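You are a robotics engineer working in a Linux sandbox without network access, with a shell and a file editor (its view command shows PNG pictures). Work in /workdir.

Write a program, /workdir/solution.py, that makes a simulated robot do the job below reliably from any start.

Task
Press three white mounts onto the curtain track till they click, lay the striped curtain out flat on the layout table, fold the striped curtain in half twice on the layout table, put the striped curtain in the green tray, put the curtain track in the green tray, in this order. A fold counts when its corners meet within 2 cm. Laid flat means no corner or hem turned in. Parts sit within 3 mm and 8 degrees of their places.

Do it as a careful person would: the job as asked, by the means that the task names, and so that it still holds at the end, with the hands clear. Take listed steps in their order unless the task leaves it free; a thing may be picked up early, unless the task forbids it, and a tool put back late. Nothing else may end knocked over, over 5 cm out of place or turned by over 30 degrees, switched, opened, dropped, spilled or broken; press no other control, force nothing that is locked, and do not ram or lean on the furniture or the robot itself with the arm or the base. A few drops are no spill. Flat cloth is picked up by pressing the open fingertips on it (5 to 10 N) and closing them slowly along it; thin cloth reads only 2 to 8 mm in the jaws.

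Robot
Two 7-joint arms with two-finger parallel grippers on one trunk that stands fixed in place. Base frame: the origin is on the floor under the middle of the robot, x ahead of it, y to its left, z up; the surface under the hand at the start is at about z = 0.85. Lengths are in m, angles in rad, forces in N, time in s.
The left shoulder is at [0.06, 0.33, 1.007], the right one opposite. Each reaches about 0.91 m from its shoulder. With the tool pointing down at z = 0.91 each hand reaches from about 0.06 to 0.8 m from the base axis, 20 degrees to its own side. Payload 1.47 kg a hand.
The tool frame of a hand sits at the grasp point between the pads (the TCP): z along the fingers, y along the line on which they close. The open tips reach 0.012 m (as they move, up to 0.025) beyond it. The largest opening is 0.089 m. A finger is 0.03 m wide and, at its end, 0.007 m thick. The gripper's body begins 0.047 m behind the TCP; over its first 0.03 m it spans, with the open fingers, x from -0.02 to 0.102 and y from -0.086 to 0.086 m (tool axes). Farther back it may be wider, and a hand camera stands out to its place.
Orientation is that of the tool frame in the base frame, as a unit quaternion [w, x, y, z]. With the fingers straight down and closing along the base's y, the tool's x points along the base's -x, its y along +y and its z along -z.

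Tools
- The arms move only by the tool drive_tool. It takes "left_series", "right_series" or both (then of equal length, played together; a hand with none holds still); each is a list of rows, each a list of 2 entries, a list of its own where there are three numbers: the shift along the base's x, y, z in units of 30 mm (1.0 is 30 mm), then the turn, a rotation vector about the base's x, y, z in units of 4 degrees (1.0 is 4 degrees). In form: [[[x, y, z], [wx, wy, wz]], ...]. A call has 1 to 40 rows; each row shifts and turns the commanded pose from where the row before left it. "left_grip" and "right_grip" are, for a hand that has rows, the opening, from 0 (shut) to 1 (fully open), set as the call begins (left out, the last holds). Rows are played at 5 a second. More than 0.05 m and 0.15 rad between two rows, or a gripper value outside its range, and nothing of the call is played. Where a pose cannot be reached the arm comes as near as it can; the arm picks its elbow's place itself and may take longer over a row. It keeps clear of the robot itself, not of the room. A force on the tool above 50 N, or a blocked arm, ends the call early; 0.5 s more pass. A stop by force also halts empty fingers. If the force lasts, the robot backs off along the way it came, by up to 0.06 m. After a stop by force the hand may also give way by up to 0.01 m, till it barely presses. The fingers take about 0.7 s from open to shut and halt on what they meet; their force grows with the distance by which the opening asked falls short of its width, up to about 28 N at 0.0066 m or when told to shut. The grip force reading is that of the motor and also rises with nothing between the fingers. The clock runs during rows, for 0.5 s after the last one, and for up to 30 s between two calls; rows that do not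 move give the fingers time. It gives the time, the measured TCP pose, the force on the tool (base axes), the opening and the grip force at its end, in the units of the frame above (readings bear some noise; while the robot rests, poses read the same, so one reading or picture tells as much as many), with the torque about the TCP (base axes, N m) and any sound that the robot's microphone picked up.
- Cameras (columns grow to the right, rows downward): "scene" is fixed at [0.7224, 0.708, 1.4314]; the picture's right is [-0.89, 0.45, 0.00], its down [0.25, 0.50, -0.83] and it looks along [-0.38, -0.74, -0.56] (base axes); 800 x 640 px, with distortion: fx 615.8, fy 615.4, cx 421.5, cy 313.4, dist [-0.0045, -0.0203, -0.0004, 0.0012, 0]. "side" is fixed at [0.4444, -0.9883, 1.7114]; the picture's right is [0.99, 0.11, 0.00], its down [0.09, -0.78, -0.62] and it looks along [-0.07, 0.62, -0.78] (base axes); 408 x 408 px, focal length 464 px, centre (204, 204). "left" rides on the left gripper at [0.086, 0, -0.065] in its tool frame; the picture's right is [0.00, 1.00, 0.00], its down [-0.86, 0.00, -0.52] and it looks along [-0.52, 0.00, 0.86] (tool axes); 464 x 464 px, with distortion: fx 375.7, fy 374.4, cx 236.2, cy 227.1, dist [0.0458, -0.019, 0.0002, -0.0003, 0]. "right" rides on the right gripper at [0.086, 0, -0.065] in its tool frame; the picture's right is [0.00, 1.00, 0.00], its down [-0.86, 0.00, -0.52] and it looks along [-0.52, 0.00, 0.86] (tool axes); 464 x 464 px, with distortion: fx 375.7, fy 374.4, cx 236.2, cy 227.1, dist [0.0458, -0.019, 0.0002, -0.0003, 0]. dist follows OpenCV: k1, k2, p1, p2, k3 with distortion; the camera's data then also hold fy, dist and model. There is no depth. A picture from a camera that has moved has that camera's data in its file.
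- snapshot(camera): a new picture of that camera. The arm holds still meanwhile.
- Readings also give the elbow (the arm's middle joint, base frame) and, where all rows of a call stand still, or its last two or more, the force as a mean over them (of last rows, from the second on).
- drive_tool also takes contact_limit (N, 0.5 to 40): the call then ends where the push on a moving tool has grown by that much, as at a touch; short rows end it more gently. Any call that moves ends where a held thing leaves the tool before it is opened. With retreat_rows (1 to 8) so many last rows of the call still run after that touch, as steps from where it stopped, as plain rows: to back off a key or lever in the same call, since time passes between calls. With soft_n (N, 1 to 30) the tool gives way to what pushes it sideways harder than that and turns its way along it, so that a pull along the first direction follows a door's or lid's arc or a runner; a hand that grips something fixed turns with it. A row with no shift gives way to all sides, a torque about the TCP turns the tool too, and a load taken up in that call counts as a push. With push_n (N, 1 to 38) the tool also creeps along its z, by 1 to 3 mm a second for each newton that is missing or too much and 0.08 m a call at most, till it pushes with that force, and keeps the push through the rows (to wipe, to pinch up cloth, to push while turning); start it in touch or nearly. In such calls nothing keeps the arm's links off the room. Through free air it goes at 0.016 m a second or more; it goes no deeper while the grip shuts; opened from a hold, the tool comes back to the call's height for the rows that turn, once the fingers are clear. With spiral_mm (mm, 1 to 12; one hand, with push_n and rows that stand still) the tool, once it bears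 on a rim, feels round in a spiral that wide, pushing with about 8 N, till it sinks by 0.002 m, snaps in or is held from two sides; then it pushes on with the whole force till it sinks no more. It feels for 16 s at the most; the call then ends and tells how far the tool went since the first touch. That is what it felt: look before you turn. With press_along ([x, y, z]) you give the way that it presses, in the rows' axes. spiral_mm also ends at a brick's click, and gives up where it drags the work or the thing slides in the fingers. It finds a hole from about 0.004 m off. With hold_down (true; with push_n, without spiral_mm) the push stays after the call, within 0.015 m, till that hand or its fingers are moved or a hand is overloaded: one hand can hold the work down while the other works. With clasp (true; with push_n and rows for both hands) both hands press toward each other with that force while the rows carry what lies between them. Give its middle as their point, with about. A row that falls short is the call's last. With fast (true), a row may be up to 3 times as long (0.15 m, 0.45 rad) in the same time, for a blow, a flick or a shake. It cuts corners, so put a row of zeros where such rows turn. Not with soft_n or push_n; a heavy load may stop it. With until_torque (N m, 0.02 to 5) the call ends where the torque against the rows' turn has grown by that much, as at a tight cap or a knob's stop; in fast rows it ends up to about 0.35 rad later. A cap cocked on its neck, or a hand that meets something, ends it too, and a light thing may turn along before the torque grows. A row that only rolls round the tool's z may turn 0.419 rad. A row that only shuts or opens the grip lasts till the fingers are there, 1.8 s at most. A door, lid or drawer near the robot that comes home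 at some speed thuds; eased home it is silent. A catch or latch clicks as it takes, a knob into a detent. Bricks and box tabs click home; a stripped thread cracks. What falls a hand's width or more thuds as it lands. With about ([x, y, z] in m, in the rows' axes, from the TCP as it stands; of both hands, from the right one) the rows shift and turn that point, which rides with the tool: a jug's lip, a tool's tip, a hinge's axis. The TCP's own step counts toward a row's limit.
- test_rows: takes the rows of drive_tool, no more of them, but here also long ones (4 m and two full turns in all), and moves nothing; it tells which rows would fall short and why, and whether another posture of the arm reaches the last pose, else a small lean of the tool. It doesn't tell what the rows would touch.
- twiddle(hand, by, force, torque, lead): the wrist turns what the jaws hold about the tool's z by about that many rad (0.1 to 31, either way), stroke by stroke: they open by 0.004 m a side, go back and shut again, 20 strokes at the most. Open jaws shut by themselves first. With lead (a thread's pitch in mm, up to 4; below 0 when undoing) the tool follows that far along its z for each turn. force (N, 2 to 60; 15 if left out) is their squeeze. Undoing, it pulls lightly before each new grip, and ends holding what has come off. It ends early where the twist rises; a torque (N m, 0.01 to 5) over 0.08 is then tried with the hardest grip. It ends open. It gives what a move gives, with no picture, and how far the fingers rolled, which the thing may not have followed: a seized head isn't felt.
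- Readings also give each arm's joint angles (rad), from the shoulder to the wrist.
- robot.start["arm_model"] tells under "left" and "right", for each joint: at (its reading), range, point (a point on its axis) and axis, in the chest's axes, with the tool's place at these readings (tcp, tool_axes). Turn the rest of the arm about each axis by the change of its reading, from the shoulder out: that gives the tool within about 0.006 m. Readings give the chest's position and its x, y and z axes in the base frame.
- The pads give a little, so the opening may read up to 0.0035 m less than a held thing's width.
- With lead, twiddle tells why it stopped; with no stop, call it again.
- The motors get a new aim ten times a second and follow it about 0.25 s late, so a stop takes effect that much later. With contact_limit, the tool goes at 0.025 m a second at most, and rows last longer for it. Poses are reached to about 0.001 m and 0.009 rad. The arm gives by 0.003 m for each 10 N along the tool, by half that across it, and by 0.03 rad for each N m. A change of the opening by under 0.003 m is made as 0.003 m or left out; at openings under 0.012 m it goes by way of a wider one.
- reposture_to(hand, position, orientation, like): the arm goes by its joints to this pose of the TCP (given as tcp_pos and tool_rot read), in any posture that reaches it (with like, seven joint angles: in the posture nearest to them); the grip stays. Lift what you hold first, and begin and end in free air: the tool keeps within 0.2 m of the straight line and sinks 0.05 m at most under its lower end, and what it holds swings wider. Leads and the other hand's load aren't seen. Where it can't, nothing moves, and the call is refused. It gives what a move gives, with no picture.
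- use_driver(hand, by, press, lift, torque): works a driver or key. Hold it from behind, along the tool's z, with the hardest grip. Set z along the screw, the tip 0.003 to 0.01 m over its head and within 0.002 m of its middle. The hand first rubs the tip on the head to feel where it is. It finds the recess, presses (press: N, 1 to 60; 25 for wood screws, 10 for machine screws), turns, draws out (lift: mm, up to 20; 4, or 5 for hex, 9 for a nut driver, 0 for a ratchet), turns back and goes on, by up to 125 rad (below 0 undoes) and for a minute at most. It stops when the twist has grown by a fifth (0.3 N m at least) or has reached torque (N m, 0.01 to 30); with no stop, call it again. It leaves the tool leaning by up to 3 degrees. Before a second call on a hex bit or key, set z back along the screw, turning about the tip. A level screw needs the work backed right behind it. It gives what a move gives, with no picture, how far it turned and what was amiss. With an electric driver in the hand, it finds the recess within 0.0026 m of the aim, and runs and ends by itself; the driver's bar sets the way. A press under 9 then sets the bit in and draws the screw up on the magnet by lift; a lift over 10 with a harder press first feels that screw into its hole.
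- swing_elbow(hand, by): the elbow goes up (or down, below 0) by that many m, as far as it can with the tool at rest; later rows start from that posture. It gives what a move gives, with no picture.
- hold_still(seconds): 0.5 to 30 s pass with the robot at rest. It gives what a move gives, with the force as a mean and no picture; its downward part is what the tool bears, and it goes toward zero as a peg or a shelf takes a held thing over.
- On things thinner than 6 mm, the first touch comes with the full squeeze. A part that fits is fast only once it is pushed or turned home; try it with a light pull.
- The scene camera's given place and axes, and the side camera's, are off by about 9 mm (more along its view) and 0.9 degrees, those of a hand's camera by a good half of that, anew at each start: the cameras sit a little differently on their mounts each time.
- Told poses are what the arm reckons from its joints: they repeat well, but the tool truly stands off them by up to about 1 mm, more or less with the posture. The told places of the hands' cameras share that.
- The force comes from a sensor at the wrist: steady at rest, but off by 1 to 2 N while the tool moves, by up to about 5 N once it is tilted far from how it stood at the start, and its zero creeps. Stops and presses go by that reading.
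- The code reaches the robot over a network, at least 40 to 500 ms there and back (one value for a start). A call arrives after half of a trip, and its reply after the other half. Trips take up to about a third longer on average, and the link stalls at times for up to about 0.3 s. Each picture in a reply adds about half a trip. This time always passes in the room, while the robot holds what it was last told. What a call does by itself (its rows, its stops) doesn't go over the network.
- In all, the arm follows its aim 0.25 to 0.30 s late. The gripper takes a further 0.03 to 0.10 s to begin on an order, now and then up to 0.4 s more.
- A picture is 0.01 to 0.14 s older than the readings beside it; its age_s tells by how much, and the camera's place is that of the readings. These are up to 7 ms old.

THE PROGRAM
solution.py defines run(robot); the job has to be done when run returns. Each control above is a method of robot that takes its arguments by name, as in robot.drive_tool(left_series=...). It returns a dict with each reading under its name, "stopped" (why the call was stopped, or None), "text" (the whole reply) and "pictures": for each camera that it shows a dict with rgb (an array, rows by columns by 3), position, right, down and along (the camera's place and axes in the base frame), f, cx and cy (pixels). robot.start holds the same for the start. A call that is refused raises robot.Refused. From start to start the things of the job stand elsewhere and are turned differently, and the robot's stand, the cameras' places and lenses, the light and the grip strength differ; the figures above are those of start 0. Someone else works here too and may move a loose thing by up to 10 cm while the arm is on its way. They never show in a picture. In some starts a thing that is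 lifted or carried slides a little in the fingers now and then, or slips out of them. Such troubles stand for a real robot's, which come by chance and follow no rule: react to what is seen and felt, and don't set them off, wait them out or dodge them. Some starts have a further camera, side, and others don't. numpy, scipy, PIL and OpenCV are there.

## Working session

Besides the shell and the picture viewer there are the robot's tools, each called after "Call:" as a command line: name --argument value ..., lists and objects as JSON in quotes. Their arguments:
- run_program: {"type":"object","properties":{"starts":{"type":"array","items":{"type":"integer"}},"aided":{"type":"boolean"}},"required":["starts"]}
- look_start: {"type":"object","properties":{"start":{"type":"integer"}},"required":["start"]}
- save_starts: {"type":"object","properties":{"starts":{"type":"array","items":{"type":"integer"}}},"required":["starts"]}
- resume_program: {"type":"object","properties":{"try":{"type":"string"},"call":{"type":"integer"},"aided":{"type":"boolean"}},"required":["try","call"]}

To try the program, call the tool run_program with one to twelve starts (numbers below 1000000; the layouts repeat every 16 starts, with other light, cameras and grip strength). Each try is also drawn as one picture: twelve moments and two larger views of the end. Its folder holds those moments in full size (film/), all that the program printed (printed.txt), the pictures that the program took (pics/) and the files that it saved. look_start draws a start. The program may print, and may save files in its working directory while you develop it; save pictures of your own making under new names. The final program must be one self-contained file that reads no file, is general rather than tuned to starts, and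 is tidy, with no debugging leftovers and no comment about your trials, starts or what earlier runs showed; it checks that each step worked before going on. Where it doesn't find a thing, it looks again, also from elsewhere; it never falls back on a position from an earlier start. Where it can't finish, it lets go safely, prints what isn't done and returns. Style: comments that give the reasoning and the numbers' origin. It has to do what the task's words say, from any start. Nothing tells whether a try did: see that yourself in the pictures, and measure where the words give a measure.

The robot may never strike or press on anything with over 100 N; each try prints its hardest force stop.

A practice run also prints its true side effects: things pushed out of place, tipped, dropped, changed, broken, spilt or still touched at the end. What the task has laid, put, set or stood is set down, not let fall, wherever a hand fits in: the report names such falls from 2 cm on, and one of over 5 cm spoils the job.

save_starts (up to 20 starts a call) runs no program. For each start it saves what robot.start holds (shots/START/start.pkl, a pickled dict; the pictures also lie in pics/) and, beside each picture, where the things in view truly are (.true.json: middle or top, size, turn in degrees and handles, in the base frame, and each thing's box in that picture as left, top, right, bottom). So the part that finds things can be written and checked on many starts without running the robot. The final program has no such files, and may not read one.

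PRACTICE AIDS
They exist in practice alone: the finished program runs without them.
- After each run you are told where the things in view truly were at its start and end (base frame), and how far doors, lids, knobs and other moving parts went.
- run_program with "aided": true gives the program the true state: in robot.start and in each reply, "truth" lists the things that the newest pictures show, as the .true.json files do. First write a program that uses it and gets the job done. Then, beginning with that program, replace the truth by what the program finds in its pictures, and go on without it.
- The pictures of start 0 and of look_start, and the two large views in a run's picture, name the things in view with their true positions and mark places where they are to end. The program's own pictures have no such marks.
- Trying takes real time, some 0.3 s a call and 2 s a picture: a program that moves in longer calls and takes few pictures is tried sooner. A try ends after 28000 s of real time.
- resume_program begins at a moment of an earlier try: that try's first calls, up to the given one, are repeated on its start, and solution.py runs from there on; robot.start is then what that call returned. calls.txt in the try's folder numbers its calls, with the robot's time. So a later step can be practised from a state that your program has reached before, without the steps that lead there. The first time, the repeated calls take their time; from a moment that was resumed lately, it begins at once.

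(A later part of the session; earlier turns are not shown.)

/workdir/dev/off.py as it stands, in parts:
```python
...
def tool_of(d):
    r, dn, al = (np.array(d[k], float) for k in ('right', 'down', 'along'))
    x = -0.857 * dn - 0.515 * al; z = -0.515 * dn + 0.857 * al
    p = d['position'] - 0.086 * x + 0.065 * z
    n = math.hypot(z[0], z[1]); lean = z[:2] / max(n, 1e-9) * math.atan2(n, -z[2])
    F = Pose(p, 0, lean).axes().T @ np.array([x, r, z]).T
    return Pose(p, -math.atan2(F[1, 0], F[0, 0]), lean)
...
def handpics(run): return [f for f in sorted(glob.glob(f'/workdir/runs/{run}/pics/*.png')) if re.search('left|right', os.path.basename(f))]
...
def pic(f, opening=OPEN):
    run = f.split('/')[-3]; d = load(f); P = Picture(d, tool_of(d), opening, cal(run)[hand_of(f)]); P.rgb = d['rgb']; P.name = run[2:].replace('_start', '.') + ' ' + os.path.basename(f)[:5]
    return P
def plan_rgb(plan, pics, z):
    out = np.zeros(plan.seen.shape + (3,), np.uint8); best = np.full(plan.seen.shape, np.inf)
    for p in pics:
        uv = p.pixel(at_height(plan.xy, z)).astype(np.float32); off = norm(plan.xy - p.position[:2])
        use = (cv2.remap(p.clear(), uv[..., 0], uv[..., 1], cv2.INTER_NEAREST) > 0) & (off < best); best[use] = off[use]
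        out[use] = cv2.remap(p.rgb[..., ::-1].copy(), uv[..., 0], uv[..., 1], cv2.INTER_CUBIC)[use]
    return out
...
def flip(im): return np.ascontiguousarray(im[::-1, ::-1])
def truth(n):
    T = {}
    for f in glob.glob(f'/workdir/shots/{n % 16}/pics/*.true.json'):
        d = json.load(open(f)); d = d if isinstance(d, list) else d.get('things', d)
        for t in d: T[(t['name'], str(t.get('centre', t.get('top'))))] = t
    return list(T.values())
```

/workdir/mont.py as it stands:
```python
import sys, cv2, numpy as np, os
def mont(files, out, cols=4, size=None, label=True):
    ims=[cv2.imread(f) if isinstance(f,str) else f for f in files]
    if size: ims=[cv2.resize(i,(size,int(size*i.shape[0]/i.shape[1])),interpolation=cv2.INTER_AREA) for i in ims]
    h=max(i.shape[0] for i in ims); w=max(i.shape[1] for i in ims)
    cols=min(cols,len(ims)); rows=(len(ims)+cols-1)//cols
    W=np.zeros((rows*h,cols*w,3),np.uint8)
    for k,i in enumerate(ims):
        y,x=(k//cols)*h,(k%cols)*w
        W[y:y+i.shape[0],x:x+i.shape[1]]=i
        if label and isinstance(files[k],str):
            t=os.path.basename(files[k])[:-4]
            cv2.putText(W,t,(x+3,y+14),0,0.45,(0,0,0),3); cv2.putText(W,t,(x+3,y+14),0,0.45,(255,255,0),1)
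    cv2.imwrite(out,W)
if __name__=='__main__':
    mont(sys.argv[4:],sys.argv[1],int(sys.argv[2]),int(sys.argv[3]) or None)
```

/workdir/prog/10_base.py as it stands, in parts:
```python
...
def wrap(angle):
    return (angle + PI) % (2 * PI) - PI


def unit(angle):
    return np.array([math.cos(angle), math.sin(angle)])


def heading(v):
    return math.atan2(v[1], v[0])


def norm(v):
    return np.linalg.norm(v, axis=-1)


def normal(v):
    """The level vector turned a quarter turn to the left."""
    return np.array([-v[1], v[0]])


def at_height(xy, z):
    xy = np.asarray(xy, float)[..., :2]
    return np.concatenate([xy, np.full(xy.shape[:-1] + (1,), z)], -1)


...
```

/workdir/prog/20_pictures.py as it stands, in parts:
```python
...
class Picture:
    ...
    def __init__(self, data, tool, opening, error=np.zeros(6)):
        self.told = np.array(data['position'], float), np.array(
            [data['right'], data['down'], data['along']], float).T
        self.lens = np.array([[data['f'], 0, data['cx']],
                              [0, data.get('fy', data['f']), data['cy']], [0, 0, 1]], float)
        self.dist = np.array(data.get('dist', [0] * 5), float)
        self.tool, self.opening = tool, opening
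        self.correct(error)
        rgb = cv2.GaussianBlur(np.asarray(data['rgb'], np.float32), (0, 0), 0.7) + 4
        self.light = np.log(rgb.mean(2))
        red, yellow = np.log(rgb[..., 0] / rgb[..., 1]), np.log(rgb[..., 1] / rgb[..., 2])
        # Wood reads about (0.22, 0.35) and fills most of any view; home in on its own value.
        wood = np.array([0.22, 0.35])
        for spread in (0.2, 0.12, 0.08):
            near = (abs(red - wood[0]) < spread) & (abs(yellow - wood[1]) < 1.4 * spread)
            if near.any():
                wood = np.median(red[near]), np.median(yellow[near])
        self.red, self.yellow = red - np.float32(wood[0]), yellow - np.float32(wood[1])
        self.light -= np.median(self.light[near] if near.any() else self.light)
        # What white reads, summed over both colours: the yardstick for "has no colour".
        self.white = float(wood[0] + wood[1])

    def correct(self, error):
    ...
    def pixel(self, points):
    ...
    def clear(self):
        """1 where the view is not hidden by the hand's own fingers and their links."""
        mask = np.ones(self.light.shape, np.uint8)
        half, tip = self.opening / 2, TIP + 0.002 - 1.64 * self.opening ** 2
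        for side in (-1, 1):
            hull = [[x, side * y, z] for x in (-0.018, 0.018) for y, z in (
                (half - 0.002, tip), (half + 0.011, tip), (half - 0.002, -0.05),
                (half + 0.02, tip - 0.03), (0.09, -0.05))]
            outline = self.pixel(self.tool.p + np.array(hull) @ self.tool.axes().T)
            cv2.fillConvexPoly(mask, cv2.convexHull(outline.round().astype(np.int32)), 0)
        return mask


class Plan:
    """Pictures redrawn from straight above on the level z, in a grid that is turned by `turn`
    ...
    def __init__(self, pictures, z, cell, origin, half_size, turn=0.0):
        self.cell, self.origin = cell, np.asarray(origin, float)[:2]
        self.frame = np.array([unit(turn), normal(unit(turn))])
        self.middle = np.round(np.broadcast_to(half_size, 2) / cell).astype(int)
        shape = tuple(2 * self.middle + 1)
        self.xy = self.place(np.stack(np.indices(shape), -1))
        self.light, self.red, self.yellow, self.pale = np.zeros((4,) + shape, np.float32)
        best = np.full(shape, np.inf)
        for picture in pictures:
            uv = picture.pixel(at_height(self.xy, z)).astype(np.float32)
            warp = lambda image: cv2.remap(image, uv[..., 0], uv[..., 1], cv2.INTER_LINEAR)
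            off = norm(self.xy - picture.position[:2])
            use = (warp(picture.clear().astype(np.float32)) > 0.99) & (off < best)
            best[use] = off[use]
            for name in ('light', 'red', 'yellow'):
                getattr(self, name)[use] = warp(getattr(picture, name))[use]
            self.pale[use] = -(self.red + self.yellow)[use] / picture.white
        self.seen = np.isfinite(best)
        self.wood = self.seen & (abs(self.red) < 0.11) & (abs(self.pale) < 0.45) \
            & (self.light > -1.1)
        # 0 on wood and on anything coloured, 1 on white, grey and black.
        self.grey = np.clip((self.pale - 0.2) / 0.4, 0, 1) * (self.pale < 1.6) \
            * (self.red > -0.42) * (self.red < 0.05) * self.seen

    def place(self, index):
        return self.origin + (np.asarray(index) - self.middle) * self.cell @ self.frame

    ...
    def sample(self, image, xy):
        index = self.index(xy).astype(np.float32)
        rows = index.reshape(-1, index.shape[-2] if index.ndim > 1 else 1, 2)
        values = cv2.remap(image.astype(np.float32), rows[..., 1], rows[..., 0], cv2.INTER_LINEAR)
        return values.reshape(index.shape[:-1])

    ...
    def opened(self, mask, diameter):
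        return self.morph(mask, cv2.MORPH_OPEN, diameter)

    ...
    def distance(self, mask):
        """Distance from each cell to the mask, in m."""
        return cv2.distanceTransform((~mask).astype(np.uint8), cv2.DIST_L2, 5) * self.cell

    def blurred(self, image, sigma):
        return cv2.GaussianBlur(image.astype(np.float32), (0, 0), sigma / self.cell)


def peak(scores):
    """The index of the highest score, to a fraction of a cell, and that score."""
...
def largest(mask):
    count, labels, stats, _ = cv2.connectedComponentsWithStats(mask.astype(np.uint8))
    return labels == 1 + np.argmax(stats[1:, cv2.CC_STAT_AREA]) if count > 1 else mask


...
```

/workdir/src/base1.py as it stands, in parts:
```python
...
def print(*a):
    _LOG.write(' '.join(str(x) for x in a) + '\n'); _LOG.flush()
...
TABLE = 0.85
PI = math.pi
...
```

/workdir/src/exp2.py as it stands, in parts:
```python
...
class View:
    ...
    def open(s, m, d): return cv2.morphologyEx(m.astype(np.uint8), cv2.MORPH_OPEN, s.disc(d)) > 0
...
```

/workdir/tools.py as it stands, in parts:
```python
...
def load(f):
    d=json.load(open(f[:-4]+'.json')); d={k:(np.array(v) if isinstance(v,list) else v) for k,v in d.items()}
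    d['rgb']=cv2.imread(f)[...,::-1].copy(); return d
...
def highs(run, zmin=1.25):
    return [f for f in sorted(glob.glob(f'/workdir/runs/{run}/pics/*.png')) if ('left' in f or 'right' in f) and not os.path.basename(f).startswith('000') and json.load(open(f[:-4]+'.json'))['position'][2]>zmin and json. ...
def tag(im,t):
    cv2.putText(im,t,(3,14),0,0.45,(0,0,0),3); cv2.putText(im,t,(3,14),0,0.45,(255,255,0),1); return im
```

View /workdir/view/m.png

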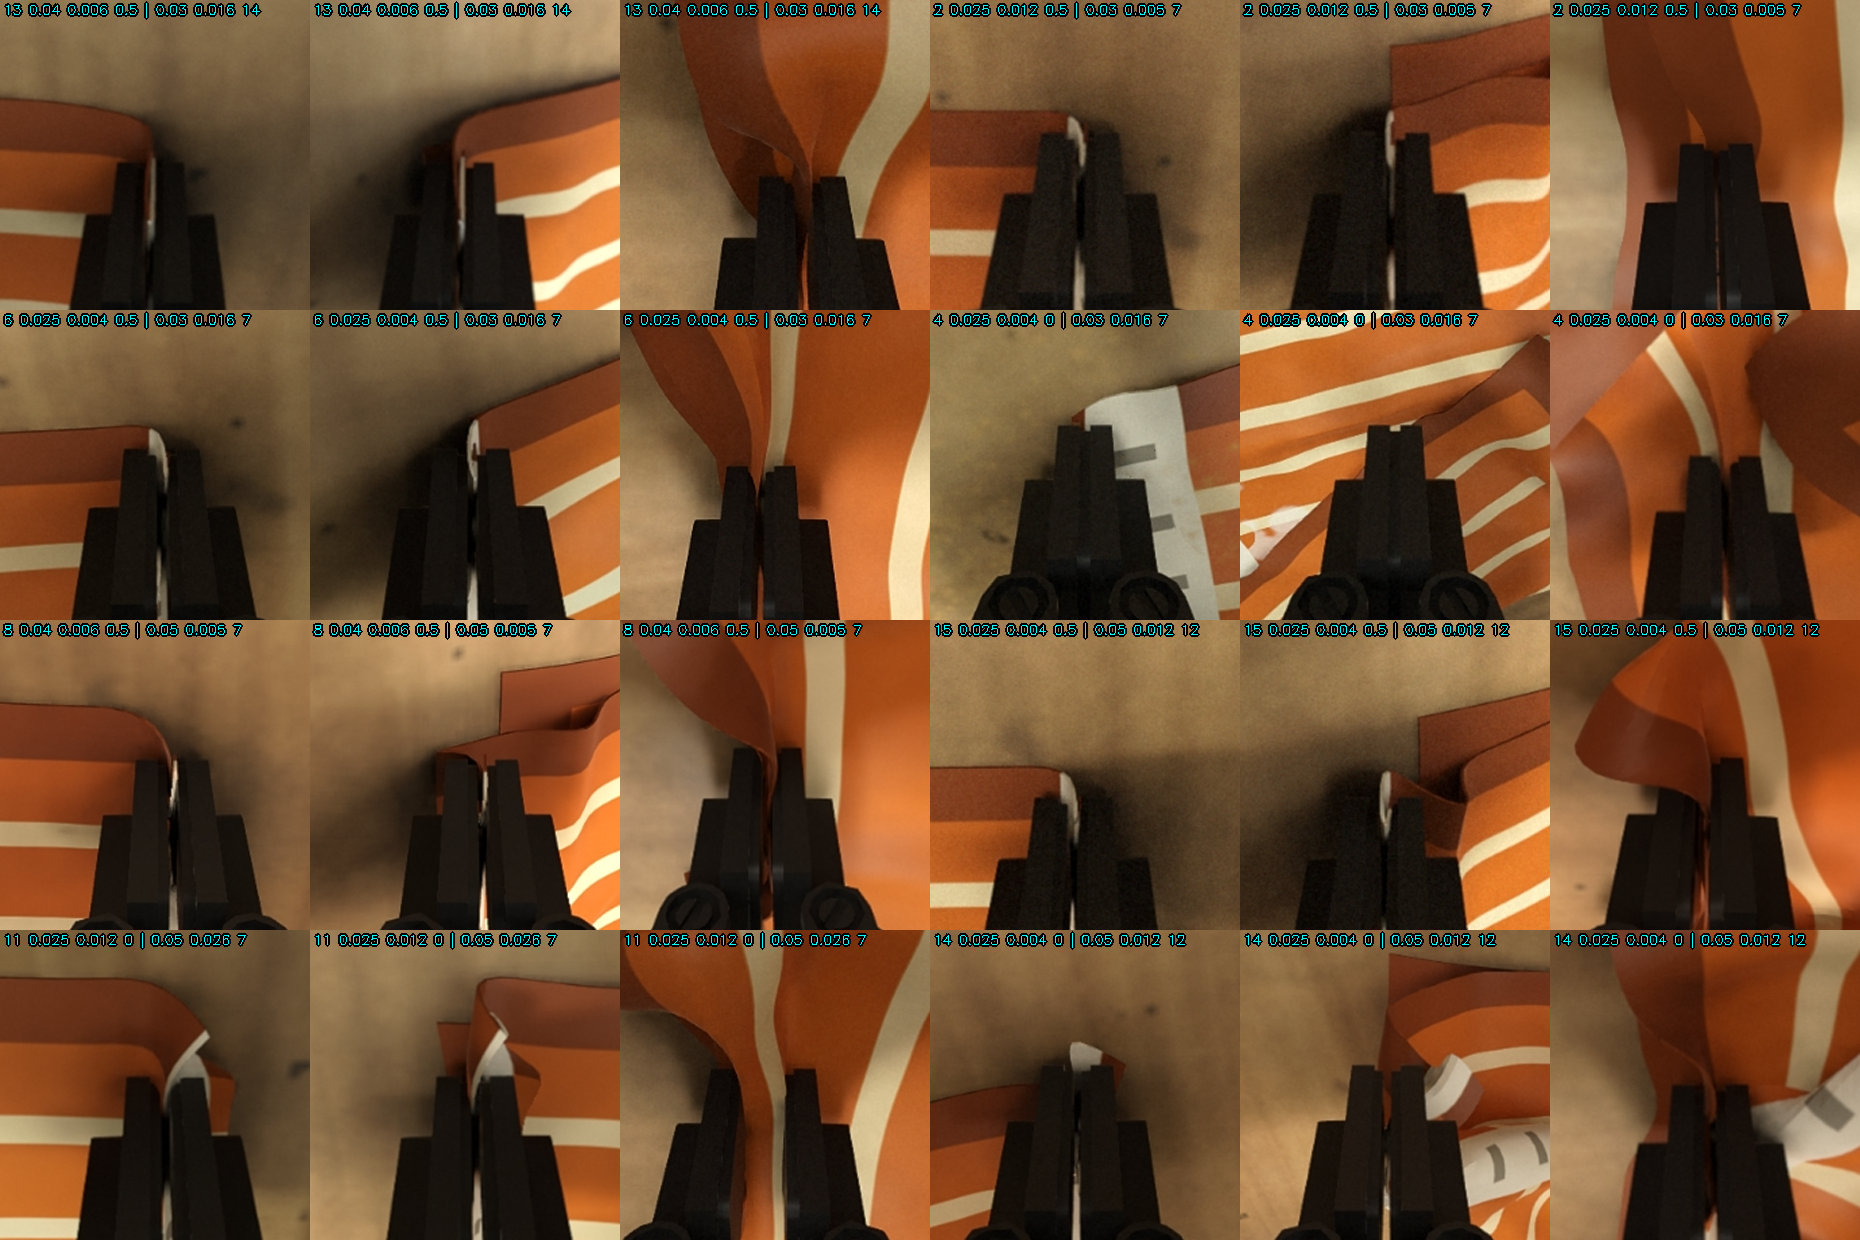

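```bash
cd /workdir; for n in 13 2 6 8 15 11 12; do echo == $n $(grep VARIANT runs/005_start$n/log.txt); sed -n '/^CLOTH/,/^FOLD2/p' runs/005_start$n/log.txt | grep CURTAIN | uniq | awk 'NR==1||NR==3||NR>=9' | sed 's/   CURTAIN //; s/0\././g; s/, / /g; s/\] \[/|/g'; sed -n '/^LAY/,/^FOLD1/p' runs/005_start$n/log.txt | grep -A2 "as was asked" | grep "^    " | cut -c1-110; done
```

```text
== 13 VARIANT 0.04 0.006 0.5 | 0.03 0.016 14
[[.379 .395 .851|.265 .29 .851|.478 .177 .851|.447 .368 .851]] top .909 open .25
[[.347 .217 .851|.342 .043 .851|.52 -.21 .851|.614 .099 .851]] top .883 open .54
[[.347 .261 .851|.33 -.141 .851|.653 -.167 .851|.642 .23 .851]] top .878 open .92
[[.35 .262 .85|.351 -.14 .851|.343 -.139 .857|.359 .262 .854]] top .878 open .44
[[.347 .262 .851|.349 -.14 .851|.36 -.141 .854|.355 .26 .854]] top .864 open .47
    left [0.2688, 0.1579, 1.2158] yaw 270 lean [0. 0.] F [-0.2, -1.9, -0.3] w 0.002 gf 9.1 j7 1.553 elb 1.2329
    right [0.2688, -0.1592, 1.2152] yaw -270 lean [-0.  0.] F [-0.1, 1.6, 0.2] w 0.0024 gf 6.0 j7 2.063 elb 1.
== 2 VARIANT 0.025 0.012 0.5 | 0.03 0.005 7
[[.294 .44 .851|.204 .316 .852|.415 .228 .851|.408 .413 .851]] top .914 open .24
[[.301 .203 .851|.305 .052 .85|.477 -.221 .851|.582 .122 .851]] top .884 open .55
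[[.312 .199 .851|.321 -.209 .851|.634 -.174 .851|.639 .189 .851]] top .875 open .91
[[.328 .2 .851|.321 -.203 .851|.343 -.199 .863|.323 .187 .858]] top .892 open .42
[[.324 .192 .851|.326 -.212 .851|.334 -.206 .869|.285 .151 .864]] top .884 open .48
    left [0.2695, 0.1875, 1.2167] yaw 270 lean [-0. -0.] F [0.2, -2.7, 0.3] w 0.0019 gf 28.0 j7 2.48 elb 1.268
    right [0.2685, -0.1879, 1.2155] yaw -270 lean [-0. -0.] F [0.0, 2.8, 0.5] w 0.0024 gf 28.2 j7 2.128 elb 1.
== 6 VARIANT 0.025 0.004 0.5 | 0.03 0.016 7
[[.348 .466 .851|.262 .359 .858|.479 .295 .851|.456 .449 .851]] top .911 open .29
[[.316 .169 .851|.31 .032 .851|.492 -.166 .852|.594 .081 .851]] top .889 open .51
[[.314 .2 .851|.303 -.145 .851|.577 -.201 .867|.634 .175 .852]] top .871 open .86
[[.323 .2 .851|.318 -.145 .851|.317 -.148 .858|.321 .198 .855]] top .877 open .39
[[.323 .2 .851|.318 -.146 .851|.318 -.153 .858|.315 .201 .862]] top .874 open .4
    left [0.2685, 0.1751, 1.2161] yaw 270 lean [ 0. -0.] F [0.0, -1.9, 0.1] w 0.0019 gf 25.4 j7 1.438 elb 1.22
    right [0.2693, -0.1761, 1.2148] yaw -270 lean [-0. -0.] F [0.2, 2.3, -0.5] w 0.0015 gf 24.5 j7 2.044 elb 1
== 8 VARIANT 0.04 0.006 0.5 | 0.05 0.005 7
[[.398 .516 .851|.312 .409 .858|.529 .345 .851|.506 .499 .851]] top .911 open .29
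[[.367 .199 .851|.355 .063 .851|.51 -.152 .863|.633 .077 .851]] top .889 open .47
[[.327 .228 .851|.318 -.127 .851|.632 -.081 .857|.637 .199 .851]] top .867 open .84
[[.348 .23 .851|.334 -.12 .85|.327 -.093 .868|.338 .216 .858]] top .88 open .38
[[.349 .229 .851|.333 -.125 .85|.312 -.096 .852|.289 .195 .863]] top .873 open .44
    left [0.2692, 0.1908, 1.2173] yaw 270 lean [-0. -0.] F [-0.2, -2.3, -0.2] w 0.0021 gf 25.1 j7 2.445 elb 1.
    right [0.269, -0.1307, 1.2155] yaw -270 lean [-0. -0.] F [-0.2, 2.1, -0.3] w 0.0024 gf 25.2 j7 2.342 elb 1
== 15 VARIANT 0.025 0.004 0.5 | 0.05 0.012 12
[[.398 .516 .851|.312 .409 .858|.529 .345 .851|.506 .499 .851]] top .911 open .29
[[.335 .27 .851|.344 .133 .851|.511 -.066 .851|.636 .169 .851]] top .888 open .53
[[.302 .222 .851|.318 -.109 .851|.334 -.043 .864|.282 .211 .864]] top .886 open .41
    left [0.2701, 0.1979, 1.2166] yaw 270 lean [-0. -0.] F [0.2, -2.1, 0.0] w 0.0019 gf 28.0 j7 2.611 elb 1.25
    right [0.2682, -0.1365, 1.216] yaw -270 lean [-0. -0.] F [0.0, 2.0, 0.1] w 0.0031 gf 28.0 j7 2.037 elb 1.2
== 11 VARIANT 0.025 0.012 0 | 0.05 0.026 7
[[.448 .366 .851|.362 .259 .858|.579 .195 .851|.556 .349 .851]] top .911 open .29
[[.406 .207 .851|.395 .093 .851|.524 -.184 .851|.677 .041 .851]] top .888 open .52
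[[.364 .205 .851|.364 -.198 .851|.684 -.212 .867|.681 .173 .851]] top .874 open .95
[[.367 .213 .851|.372 -.19 .85|.375 -.193 .87|.379 .208 .853]] top .872 open .43
[[.366 .213 .851|.371 -.189 .851|.389 -.186 .859|.383 .21 .853]] top .864 open .47
    left [0.3184, 0.1914, 1.2165] yaw 270 lean [-0.  0.] F [0.3, -2.2, 0.6] w 0.0015 gf 28.4 j7 2.11 elb 1.291
    right [0.3184, -0.1899, 1.2154] yaw -270 lean [-0. -0.] F [0.0, 2.4, -0.3] w 0.0089 gf 18.8 j7 2.028 elb 1
== 12 VARIANT 0.025 0.012 0.5 | 0.05 0.026 7
[[.348 .316 .851|.262 .209 .858|.479 .145 .851|.456 .299 .851]] top .911 open .29
[[.292 .153 .851|.307 .012 .851|.505 -.212 .851|.593 .079 .851]] top .889 open .52
[[.331 .247 .851|.412 .035 .851|.351 .203 .851|.649 .227 .851]] top .898 open .35
[[.333 .26 .851|.404 .04 .851|.351 .216 .851|.654 .234 .851]] top .891 open .35
```

```bash
cd /workdir && python3 - <<'E'
s=open('prog/20_pictures.py').read()
s=s.replace('''        # What white reads, summed over both colours: the yardstick for "has no colour".
        self.white = float(wood[0] + wood[1])
''','')
s=s.replace("self.light, self.red, self.yellow, self.pale = np.zeros((4,) + shape, np.float32)","self.light, self.red, self.yellow = np.zeros((3,) + shape, np.float32)")
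s=s.replace("            self.pale[use] = -(self.red + self.yellow)[use] / picture.white\n","")
s=s[:s.index("        self.wood = self.seen")]+'''        # White, grey and black read about (-0.17, -0.27): `pale` is 1 there and 0 on wood.
        self.pale = -(self.red + self.yellow) / 0.44
        self.wood = self.seen & (abs(self.red) < 0.11) & (abs(self.pale) < 0.55) \\
            & (self.light > -1.1)
        self.grey = np.clip((self.pale - 0.3) / 0.4, 0, 1) * self.seen \\
            * (self.pale < 2) * (self.red > -0.42) * (self.red < 0.05)

'''+s[s.index("    def place(self, index)"):]
s=s.replace("(-0.018, 0.018) for y, z in (\n                (half - 0.002, tip), (half + 0.011, tip), (half - 0.002, -0.05),\n                (half + 0.02, tip - 0.03), (0.09, -0.05))]","(-0.016, 0.016) for y, z in (\n                (half - 0.001, tip), (half + 0.009, tip), (half - 0.001, -0.05),\n                (half + 0.018, tip - 0.03), (half + 0.045, -0.05))]").replace("TIP + 0.002 - 1.64","TIP + 0.001 - 1.64")
open('prog/20_pictures.py','w').write(s)
E
cat > prog/30_parts.py <<'E'
# ---------------------------------------------------------------------------------- finding parts

def ring(centre, radius, count=16):
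    angles = np.arange(count) * 2 * PI / count
    return centre + radius * np.stack([np.cos(angles), np.sin(angles)], -1)


def dark_dots(plan, least):
    """Centres of the small dark spots on a grey or white ground, the darkest first."""
    dots = plan.blurred(plan.light, 0.005) - plan.blurred(plan.light, 0.0015)
    dots[plan.blurred(plan.grey, 0.005) < 0.65] = 0
    tops = np.argwhere((dots > least) & (dots == cv2.dilate(dots, np.ones((7, 7))))
                       & (plan.distance(~plan.seen) > 0.004))
    found = []
    for row, col in sorted(tops, key=lambda top: -dots[tuple(top)]):
        if row > 0 and col > 0:
            found.append(plan.place(peak(dots[row - 1:row + 2, col - 1:col + 2])[0]
                                    + (row - 1, col - 1)))
    return found


def find_mounts(pictures, near, span, floor=TABLE):
    """Mounts that stand upright on `floor`: an evenly white disc with a dark dot in its middle.

    The disc must end at the head's radius on most sides, which the dashed tape of the curtains
    does not. The paint spots on the table have no dot.
    """
    plan = Plan(pictures, floor + MOUNT_HEIGHT, 0.001, near, span)
    found = []
    for dot in dark_dots(plan, 0.07):
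        inner, outer, beyond = (ring(dot, r) for r in (0.0055, 0.0095, 0.0175))
        face = plan.sample(plan.light, np.vstack([inner, outer]))
        apart = (plan.sample(plan.grey, beyond) < 0.5) \
            | (abs(plan.sample(plan.light, beyond) - np.median(face)) > 0.25)
        if plan.sample(plan.grey, outer).min() > 0.5 and np.ptp(face) < 0.3 \
                and plan.sample(plan.light, dot) < face.min() - 0.2 and apart.mean() > 0.55:
            found.append(dot)
    return found


@dataclass
class Track:
    centre: np.ndarray
    angle: float

    def along(self, distance):
        return self.centre + np.multiply.outer(distance, unit(self.angle))

    def stud(self, number):
        """Studs are numbered -1, 0 and 1."""
        return self.along(number * STUD_PITCH)

    def outline(self):
        return self.along(np.linspace(-0.5, 0.5, 27) * TRACK_LENGTH)


def find_track(pictures, near, span):
    """The track: a grey bar with bare wood along both sides, which the curtains' tape lacks."""
    plan = Plan(pictures, TRACK_TOP, 0.003, near, span)
    offsets = (np.stack(np.indices((105, 105)), -1) - 52) * plan.cell
    best = (0, None)
    for angle in np.arange(0, PI, PI / 60):
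        inside = abs(offsets @ unit(angle)) < 0.47 * TRACK_LENGTH
        across = offsets @ normal(unit(angle))
        mean = lambda image, kernel: cv2.filter2D(image.astype(np.float32), -1, kernel / kernel.sum(),
                                                  borderType=cv2.BORDER_CONSTANT)
        sides = [mean(plan.wood, inside & (abs(across - v) < 0.003)) for v in (-0.02, 0.02)]
        index, score = peak(mean(plan.grey, inside & (abs(across) < 0.005))
                            + 0.4 * np.minimum(*sides))
        if score > best[0]:
            best = score, Track(plan.place(index), angle)
    return refine_track(pictures, best[1], 0.05) if best[0] > 0.8 else None


def refine_track(pictures, guess, slack):
    """Fit the track's long edges and the inner edges of its black end caps, starting from a
    guess that may be `slack` off lengthwise. None if it is not there; one end in view is enough."""
    track = fit_track_edges(pictures, guess, 0.45 * TRACK_LENGTH)
    if track is None:
        return None
    plan = Plan(pictures, TRACK_TOP, 0.0005, track.centre, (0.18 + slack, 0.005), track.angle)
    seen = plan.seen.all(1)
    light = np.where(seen, plan.light.mean(1), np.nan)
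    spots = plan.middle[0] + np.arange(-slack, slack, plan.cell) / plan.cell
    read = lambda u: np.interp(spots + u / plan.cell, np.arange(len(light)), light)
    cap = TRACK_LENGTH / 2 - 0.006          # the caps are 6 mm long
    step = sum(np.nan_to_num(read(end * (cap - 0.002)) - read(end * (cap + 0.002)))
               * np.nan_to_num(read(end * (cap + 0.003)) < -0.35) for end in (-1, 1))
    index, contrast = peak(step)
    return Track(track.along(index[0] * plan.cell - slack), track.angle) if contrast > 0.3 else None


def fit_track_edges(pictures, guess, half_length):
    """Shift and turn a stretch of track across its length so that its top face fits."""
    plan = Plan(pictures, TRACK_TOP, 0.0005, guess.centre, (half_length, 0.03), guess.angle)
    grey, light = plan.blurred(plan.grey, 0.0005), plan.blurred(plan.light, 0.0005)
    cells = lambda v: int(round(v / plan.cell))
    read = lambda image, v: np.roll(image, -cells(v), 1)
    edge, fit = TRACK_WIDTH / 2, 0
    for side in (-1, 1):
        inner, outer = side * (edge - 0.001), side * (edge + 0.001)
        # The side face that shows in slanted views may be grey too, but it is darker.
        fit = fit + (read(grey, inner) - read(grey, outer) + 0.5 * read(grey, side * 0.005)
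                     + 0.5 * np.minimum(abs(read(light, inner) - read(light, outer)), 0.6)) \
            * read(plan.distance(~plan.seen) > 0.002, outer)
    rows = np.flatnonzero(plan.seen[:, plan.middle[1]])[::4]
    if len(rows) < 20:
        return None
    u = (rows - rows.mean()) * plan.cell
    shifts, slopes = np.arange(-0.012, 0.012, plan.cell), np.arange(-0.1, 0.1, 0.002)
    cols = plan.middle[1] + (shifts[:, None, None] + slopes[:, None] * u) / plan.cell
    scores = fit[rows, np.clip(cols.round().astype(int), 0, fit.shape[1] - 1)].mean(-1)
    (shift, slope), score = peak(scores)
    if score < 1.2:
        return None
    slope = slopes[0] + slope * 0.002
    shift = shifts[0] + shift * plan.cell + slope * (plan.middle[0] - rows.mean()) * plan.cell
    return Track(guess.centre + shift * normal(unit(guess.angle)), guess.angle + slope)


def find_stud(picture, track, number):
    """A bare stud, from close by and from across the track. The track's edges give its place
    one way; the other way it is the only thing on the plain metal with two edges its width apart."""
    stretch = fit_track_edges([picture], Track(track.stud(number), track.angle), 0.03)
    if stretch is None:
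        return None
    plan = Plan([picture], TRACK_TOP, 0.00025, stretch.centre, (0.025, 0.02), stretch.angle)
    slope = np.minimum(abs(np.gradient(plan.blurred(plan.light, 0.0003), axis=0)) / plan.cell, 250)
    # Seen at a slant, the stud leans away from the camera; follow both flanks up its height.
    lean = (stretch.centre - picture.position[:2]) / (picture.position[2] - TRACK_TOP - STUD_HEIGHT)
    flank = normal(lean / norm(lean)) * STUD_WIDTH / 2
    offsets = np.arange(-0.008, 0.008, plan.cell)
    axis = stretch.along(offsets)[:, None] + np.linspace(0, STUD_HEIGHT, 12)[:, None] * lean
    flanks = [plan.sample(slope, axis + side * flank).mean(1) for side in (-1, 1)]
    outside = [plan.sample(slope, axis + side * 1.6 * flank).mean(1) for side in (-1, 1)]
    index, score = peak(np.sqrt(flanks[0] * flanks[1]) - np.mean(outside, 0))
    return stretch.along(offsets[0] + index[0] * plan.cell) if score > 20 else None


def find_held_mount(picture, below_tcp):
    """The dot of the mount in the jaws, if its top is still that far under the TCP."""
    plan = Plan([picture], picture.tool.p[2] - below_tcp, 0.0005, picture.tool.p, 0.02)
    dots = plan.blurred(plan.light, 0.004) - plan.blurred(plan.light, 0.0012)
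    dots[plan.distance(~plan.seen) < 0.006] = 0
    index, contrast = peak(dots)
    return plan.place(index) if contrast > 0.15 else None


def green(plan):
    return plan.opened((plan.red < -0.45) & (plan.yellow > -0.1), 0.01)


def find_tray(pictures, near):
    """Middle of the green tray and the direction of its long side, if it is wholly in view."""
    plan = Plan(pictures, TRAY_RIM, 0.002, near, 0.36)
    cells = np.argwhere(largest(green(plan)))
    if len(cells) < 100:
        return None
    corners = plan.place(cv2.boxPoints(cv2.minAreaRect(cells.astype(np.float32))))
    long, short = sorted(np.diff(corners[:3], axis=0), key=norm, reverse=True)
    if abs(np.array([norm(long), norm(short)]) - TRAY_SIZE).max() > 0.025:
        return None
    return corners.mean(0), heading(long * np.sign(long[0]))


E
cat > dev/t3.py <<'E'
from off import *
for run in sorted(os.path.basename(r) for r in glob.glob('/workdir/runs/00[45]*')):
    n = int(run.split('start')[1]); T = truth(n); P = [pic(f) for f in highs(run)[:2]]
    t0 = time.time(); M = find_mounts(P, (0.55, 0.1), (0.33, 0.55)); t1 = time.time(); tr = find_track(P, (0.55, 0.05), (0.36, 0.55)); t2 = time.time()
    TM = np.array([t['centre'][:2] for t in T if t['name'] == 'track mount']); tt = [t for t in T if t['name'] == 'curtain track'][0]
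    print(run, [round(float(norm(TM - m).min()) * 1000, 1) for m in M], 'track', None if tr is None else (((tr.centre - tt['centre'][:2]) * 1000).round(1), round(math.degrees(wrap(2 * (tr.angle - math.radians(tt['yaw']))) / 2), 1)), '%.1f %.1f' % (t1 - t0, t2 - t1))
E
rm -f runs/*/cal.pkl; cd dev; python3 t3.py
```

```text
004_start0 [0.7, 1.3, 0.5, 251.5] track (array([ 0.6, -3.3]), 0.1) 0.2 0.7
004_start1 [0.9, 0.2, 0.5, 113.1, 116.4, 124.1] track (array([ 1.6, -0.6]), 0.4) 0.2 0.7
004_start10 [0.8, 0.9, 0.7] track (array([ 0. , -1.3]), -0.1) 0.2 0.6
004_start13 [1.4, 0.4, 0.5] track (array([ 1.2, -1.6]), 0.7) 0.2 0.7
004_start14 [1.4, 1.4, 1.5, 122.7] track (array([0.7, 1.6]), -0.2) 0.3 0.6
004_start2 [2.0, 1.3, 0.4, 200.4] track (array([0.6, 1.8]), -0.4) 0.2 0.6
004_start3 [2.4, 1.4, 2.2, 179.1] track (array([-3. , -0.9]), -0.1) 0.3 0.6
004_start5 [0.4, 2.2] track (array([-2.7, -0.6]), 0.3) 0.2 0.6
004_start9 [0.8, 0.8, 1.8, 241.3] track (array([-0.5, -2.4]), 0.1) 0.2 0.6
005_start0 [0.7, 1.3, 0.6, 251.1] track (array([ 0.3, -3.4]), 0.0) 0.2 0.6
005_start1 [0.8, 0.4, 0.2, 112.8, 116.4, 120.4, 113.4, 123.6] track (array([ 1.6, -0.5]), 0.4) 0.2 0.6
005_start11 [0.5, 0.6, 0.8, 142.4] track (array([-1.1,  0.5]), -0.3) 0.2 0.7
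005_start12 [1.3, 0.3, 1.2, 232.5, 206.4, 205.5] track (array([-0.3,  1.5]), -0.2) 0.2 0.6
005_start13 [1.3, 0.6, 0.5] track (array([ 1. , -1.5]), 0.9) 0.2 0.7
005_start14 [1.5, 1.5, 1.5, 122.9] track (array([0.4, 1.9]), -0.2) 0.3 0.6
005_start15 [0.7, 0.5, 1.0, 223.1, 253.5] track (array([-2.3,  0.5]), -0.2) 0.2 0.6
005_start2 [1.9, 1.3, 0.6] track (array([0.9, 1.7]), -0.4) 0.2 0.6
005_start4 [0.3, 0.9, 0.8, 98.6, 82.2, 116.6] track (array([ 0.5, -0.4]), 0.5) 0.2 0.6
005_start6 [1.0, 0.4, 1.8] track (array([ 0.1, -0.2]), 0.1) 0.2 0.6
005_start7 [0.3, 0.7, 0.6, 115.4, 119.4] track (array([ 0.3, -0.2]), 0.3) 0.2 0.7
005_start8 [0.4, 0.2, 1.0] track (array([ 0.6, -0.2]), 0.5) 0.2 0.6
```

```bash
cd /workdir/dev; cat > t4.py <<'E'
from off import *
ims=[]; rows=[]
for run in sorted(os.path.basename(r) for r in glob.glob('/workdir/runs/00[45]*')):
    n = int(run.split('start')[1]); T = truth(n); P = [pic(f) for f in highs(run)[:2]]
    M = find_mounts(P, (0.55, 0.1), (0.33, 0.55))
    TM = np.array([t['centre'][:2] for t in T if t['name'] == 'track mount'])
    for m in M + [t for t in TM if min(norm(np.array(M) - t)) > 0.01]:
        plan = Plan(P, 0.872, 0.0005, m, 0.035); real = norm(TM - m).min() < 0.01
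        face = plan.sample(plan.light, np.vstack([ring(m, r) for r in (0.0055, 0.0095)]))
        rows.append((real, round(float(np.median(face) - plan.sample(plan.light, m)), 2), round(float(np.ptp(face)), 2), round(float((plan.sample(plan.wood, ring(m, 0.019)) > 0.5).mean()), 2), round(float(np.ptp(plan.sample(plan.light, ring(m, 0.003)))),2)))
        if not real or run == '004_start5': ims.append(tag(flip(plan_rgb(plan, P, 0.872)), run[2:]))
mont(ims, '/workdir/view/m.png', 9)
for real in (True, False):
    a = np.array([r[1:] for r in rows if r[0] == real]); print(real, len(a)); print(np.percentile(a, [0, 3, 50, 90, 100], axis=0).T.round(2))
E
python3 t4.py
```

```text
True 63
[[0.64 0.77 1.26 1.48 1.96]
 [0.01 0.01 0.02 0.05 0.5 ]
 [0.69 0.81 1.   1.   1.  ]
 [0.02 0.03 0.06 0.11 0.16]]
False 26
[[0.35 0.35 0.41 0.44 0.49]
 [0.16 0.16 0.23 0.26 0.31]
 [0.12 0.12 0.25 0.38 0.44]
 [0.25 0.25 0.3  0.32 0.33]]
```

View /workdir/view/m.png

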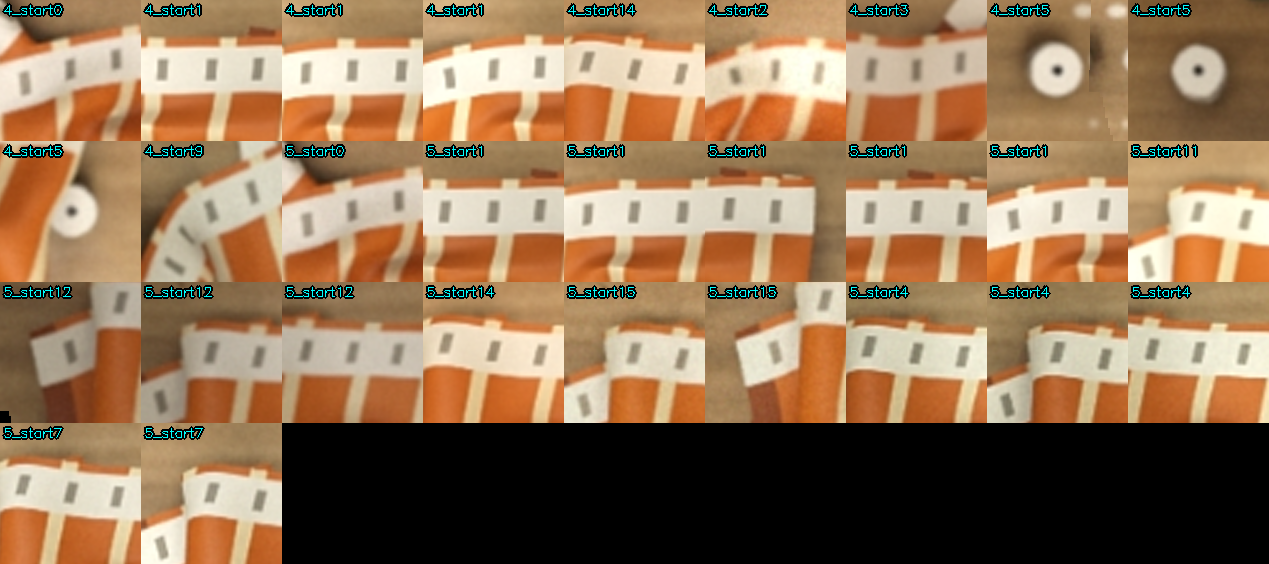

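```bash
cd /workdir && python3 - <<'E'
s=open('prog/30_parts.py').read()
a=s.index('def find_mounts'); b=s.index('@dataclass\nclass Track')
s=s[:a]+'''def find_mounts(pictures, near, span, floor=TABLE):
    """Mounts that stand upright on `floor`: an evenly white disc with a dark dot in its middle.

    The dashes on the curtains' tape are oblong and paler (0.5 under their ground at most, the
    dots 0.6 and more), and the paint spots on the table have no dot. A quarter of the disc may
    be hidden, as under the edge of the curtain.
    """
    plan = Plan(pictures, floor + MOUNT_HEIGHT, 0.001, near, span)
    found = []
    for dot in dark_dots(plan, 0.1):
        face = np.median(plan.sample(plan.light, ring(dot, 0.006)))
        depth = face - plan.sample(plan.light, dot)
        rim = ring(dot, 0.01)
        even = (plan.sample(plan.grey, rim) > 0.6) & (abs(plan.sample(plan.light, rim) - face) < 0.15)
        oblong = np.ptp(plan.sample(plan.light, ring(dot, 0.003))) > 0.35 * depth
        if depth > 0.5 and not oblong and even.mean() > 0.65:
            found.append(dot)
    return found


'''+s[b:]
open('prog/30_parts.py','w').write(s)
E
cd dev; python3 t3.py | cut -c1-50 | awk '{printf "%s ; ", $0}' | sed 's/track[^;]*//g'; cat > t5.py <<'E'
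from off import *
ims=[]
for run in sorted(os.path.basename(r) for r in glob.glob('/workdir/runs/005*')):
    L = open(f'/workdir/runs/{run}/log.txt').read()
    tracks = re.findall(r"'name': 'curtain track', 'centre': (\[.*?\]).*?'yaw': ([-0-9.]+)", L)
    if not tracks: continue
    for f in handpics(run):
        d = load(f); t = tool_of(d)
        if not 0.917 < t.p[2] < 0.925 or norm(t.lean) > 0.05: continue
        c, a = tracks[0]; tr = Track(np.array(eval(c))[:2], math.radians(float(a)))
        k = min((-1, 0, 1), key=lambda k: norm(tr.stud(k) - t.p[:2]))
        if norm(tr.stud(k) - t.p[:2]) > 0.01 or abs(math.sin(t.yaw - tr.angle)) < 0.6: continue
        p = pic(f, 0.0255); s = find_stud(p, tr, k); m = find_held_mount(p, 0.007)
        im = cv2.resize(p.rgb[..., ::-1], None, fx=2, fy=2, interpolation=cv2.INTER_CUBIC)
        q = lambda xy, z: tuple(int(v) for v in (p.pixel(at_height(xy, z)) * 2 + 0.5).round())
        if s is not None:
            for z in (0.862, 0.870): cv2.polylines(im, [np.array([q(r, z) for r in ring(s, 0.00275)])], True, (0, 0, 255), 1)
        if m is not None: cv2.drawMarker(im, q(m, t.p[2] - 0.007), (0, 255, 0), 0, 8)
        ims.append(tag(im[450:770, 360:590].copy(), p.name + (' %.1f' % (norm(m - t.p[:2]) * 1000) if m is not None else '')))
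mont(ims, '/workdir/view/m.png', 8)
E
python3 t5.py
```

```text
004_start0 [0.7, 1.3, 0.5] ; 004_start1 [0.9, 0.2, 0.5] ; 004_start10 [0.8, 0.9, 0.7] ; 004_start13 [1.4, 0.4, 0.5] ; 004_start14 [1.4, 1.4, 1.5, 261.2] ; 004_start2 [2.0, 1.3, 0.4] ; 004_start3 [2.4, 1.4, 2.2] ; 004_start5 [0.4, 2.2, 0.6] ; 004_start9 [0.8, 0.8, 1.8] ; 005_start0 [0.7, 1.3, 0.6] ; 005_start1 [0.8, 0.4, 0.2] ; 005_start11 [0.5, 0.6, 0.8] ; 005_start12 [1.3, 0.3, 1.2] ; 005_start13 [1.3, 0.6, 0.5] ; 005_start14 [1.5, 1.5, 1.5] ; 005_start15 [0.7, 0.5, 1.0] ; 005_start2 [1.9, 1.3, 0.6] ; 005_start4 [0.3, 0.9, 0.8] ; 005_start6 [1.0, 0.4, 1.8] ; 005_start7 [0.3, 0.7, 0.6] ; 005_start8 [0.4, 0.2, 1.0] ; 
```

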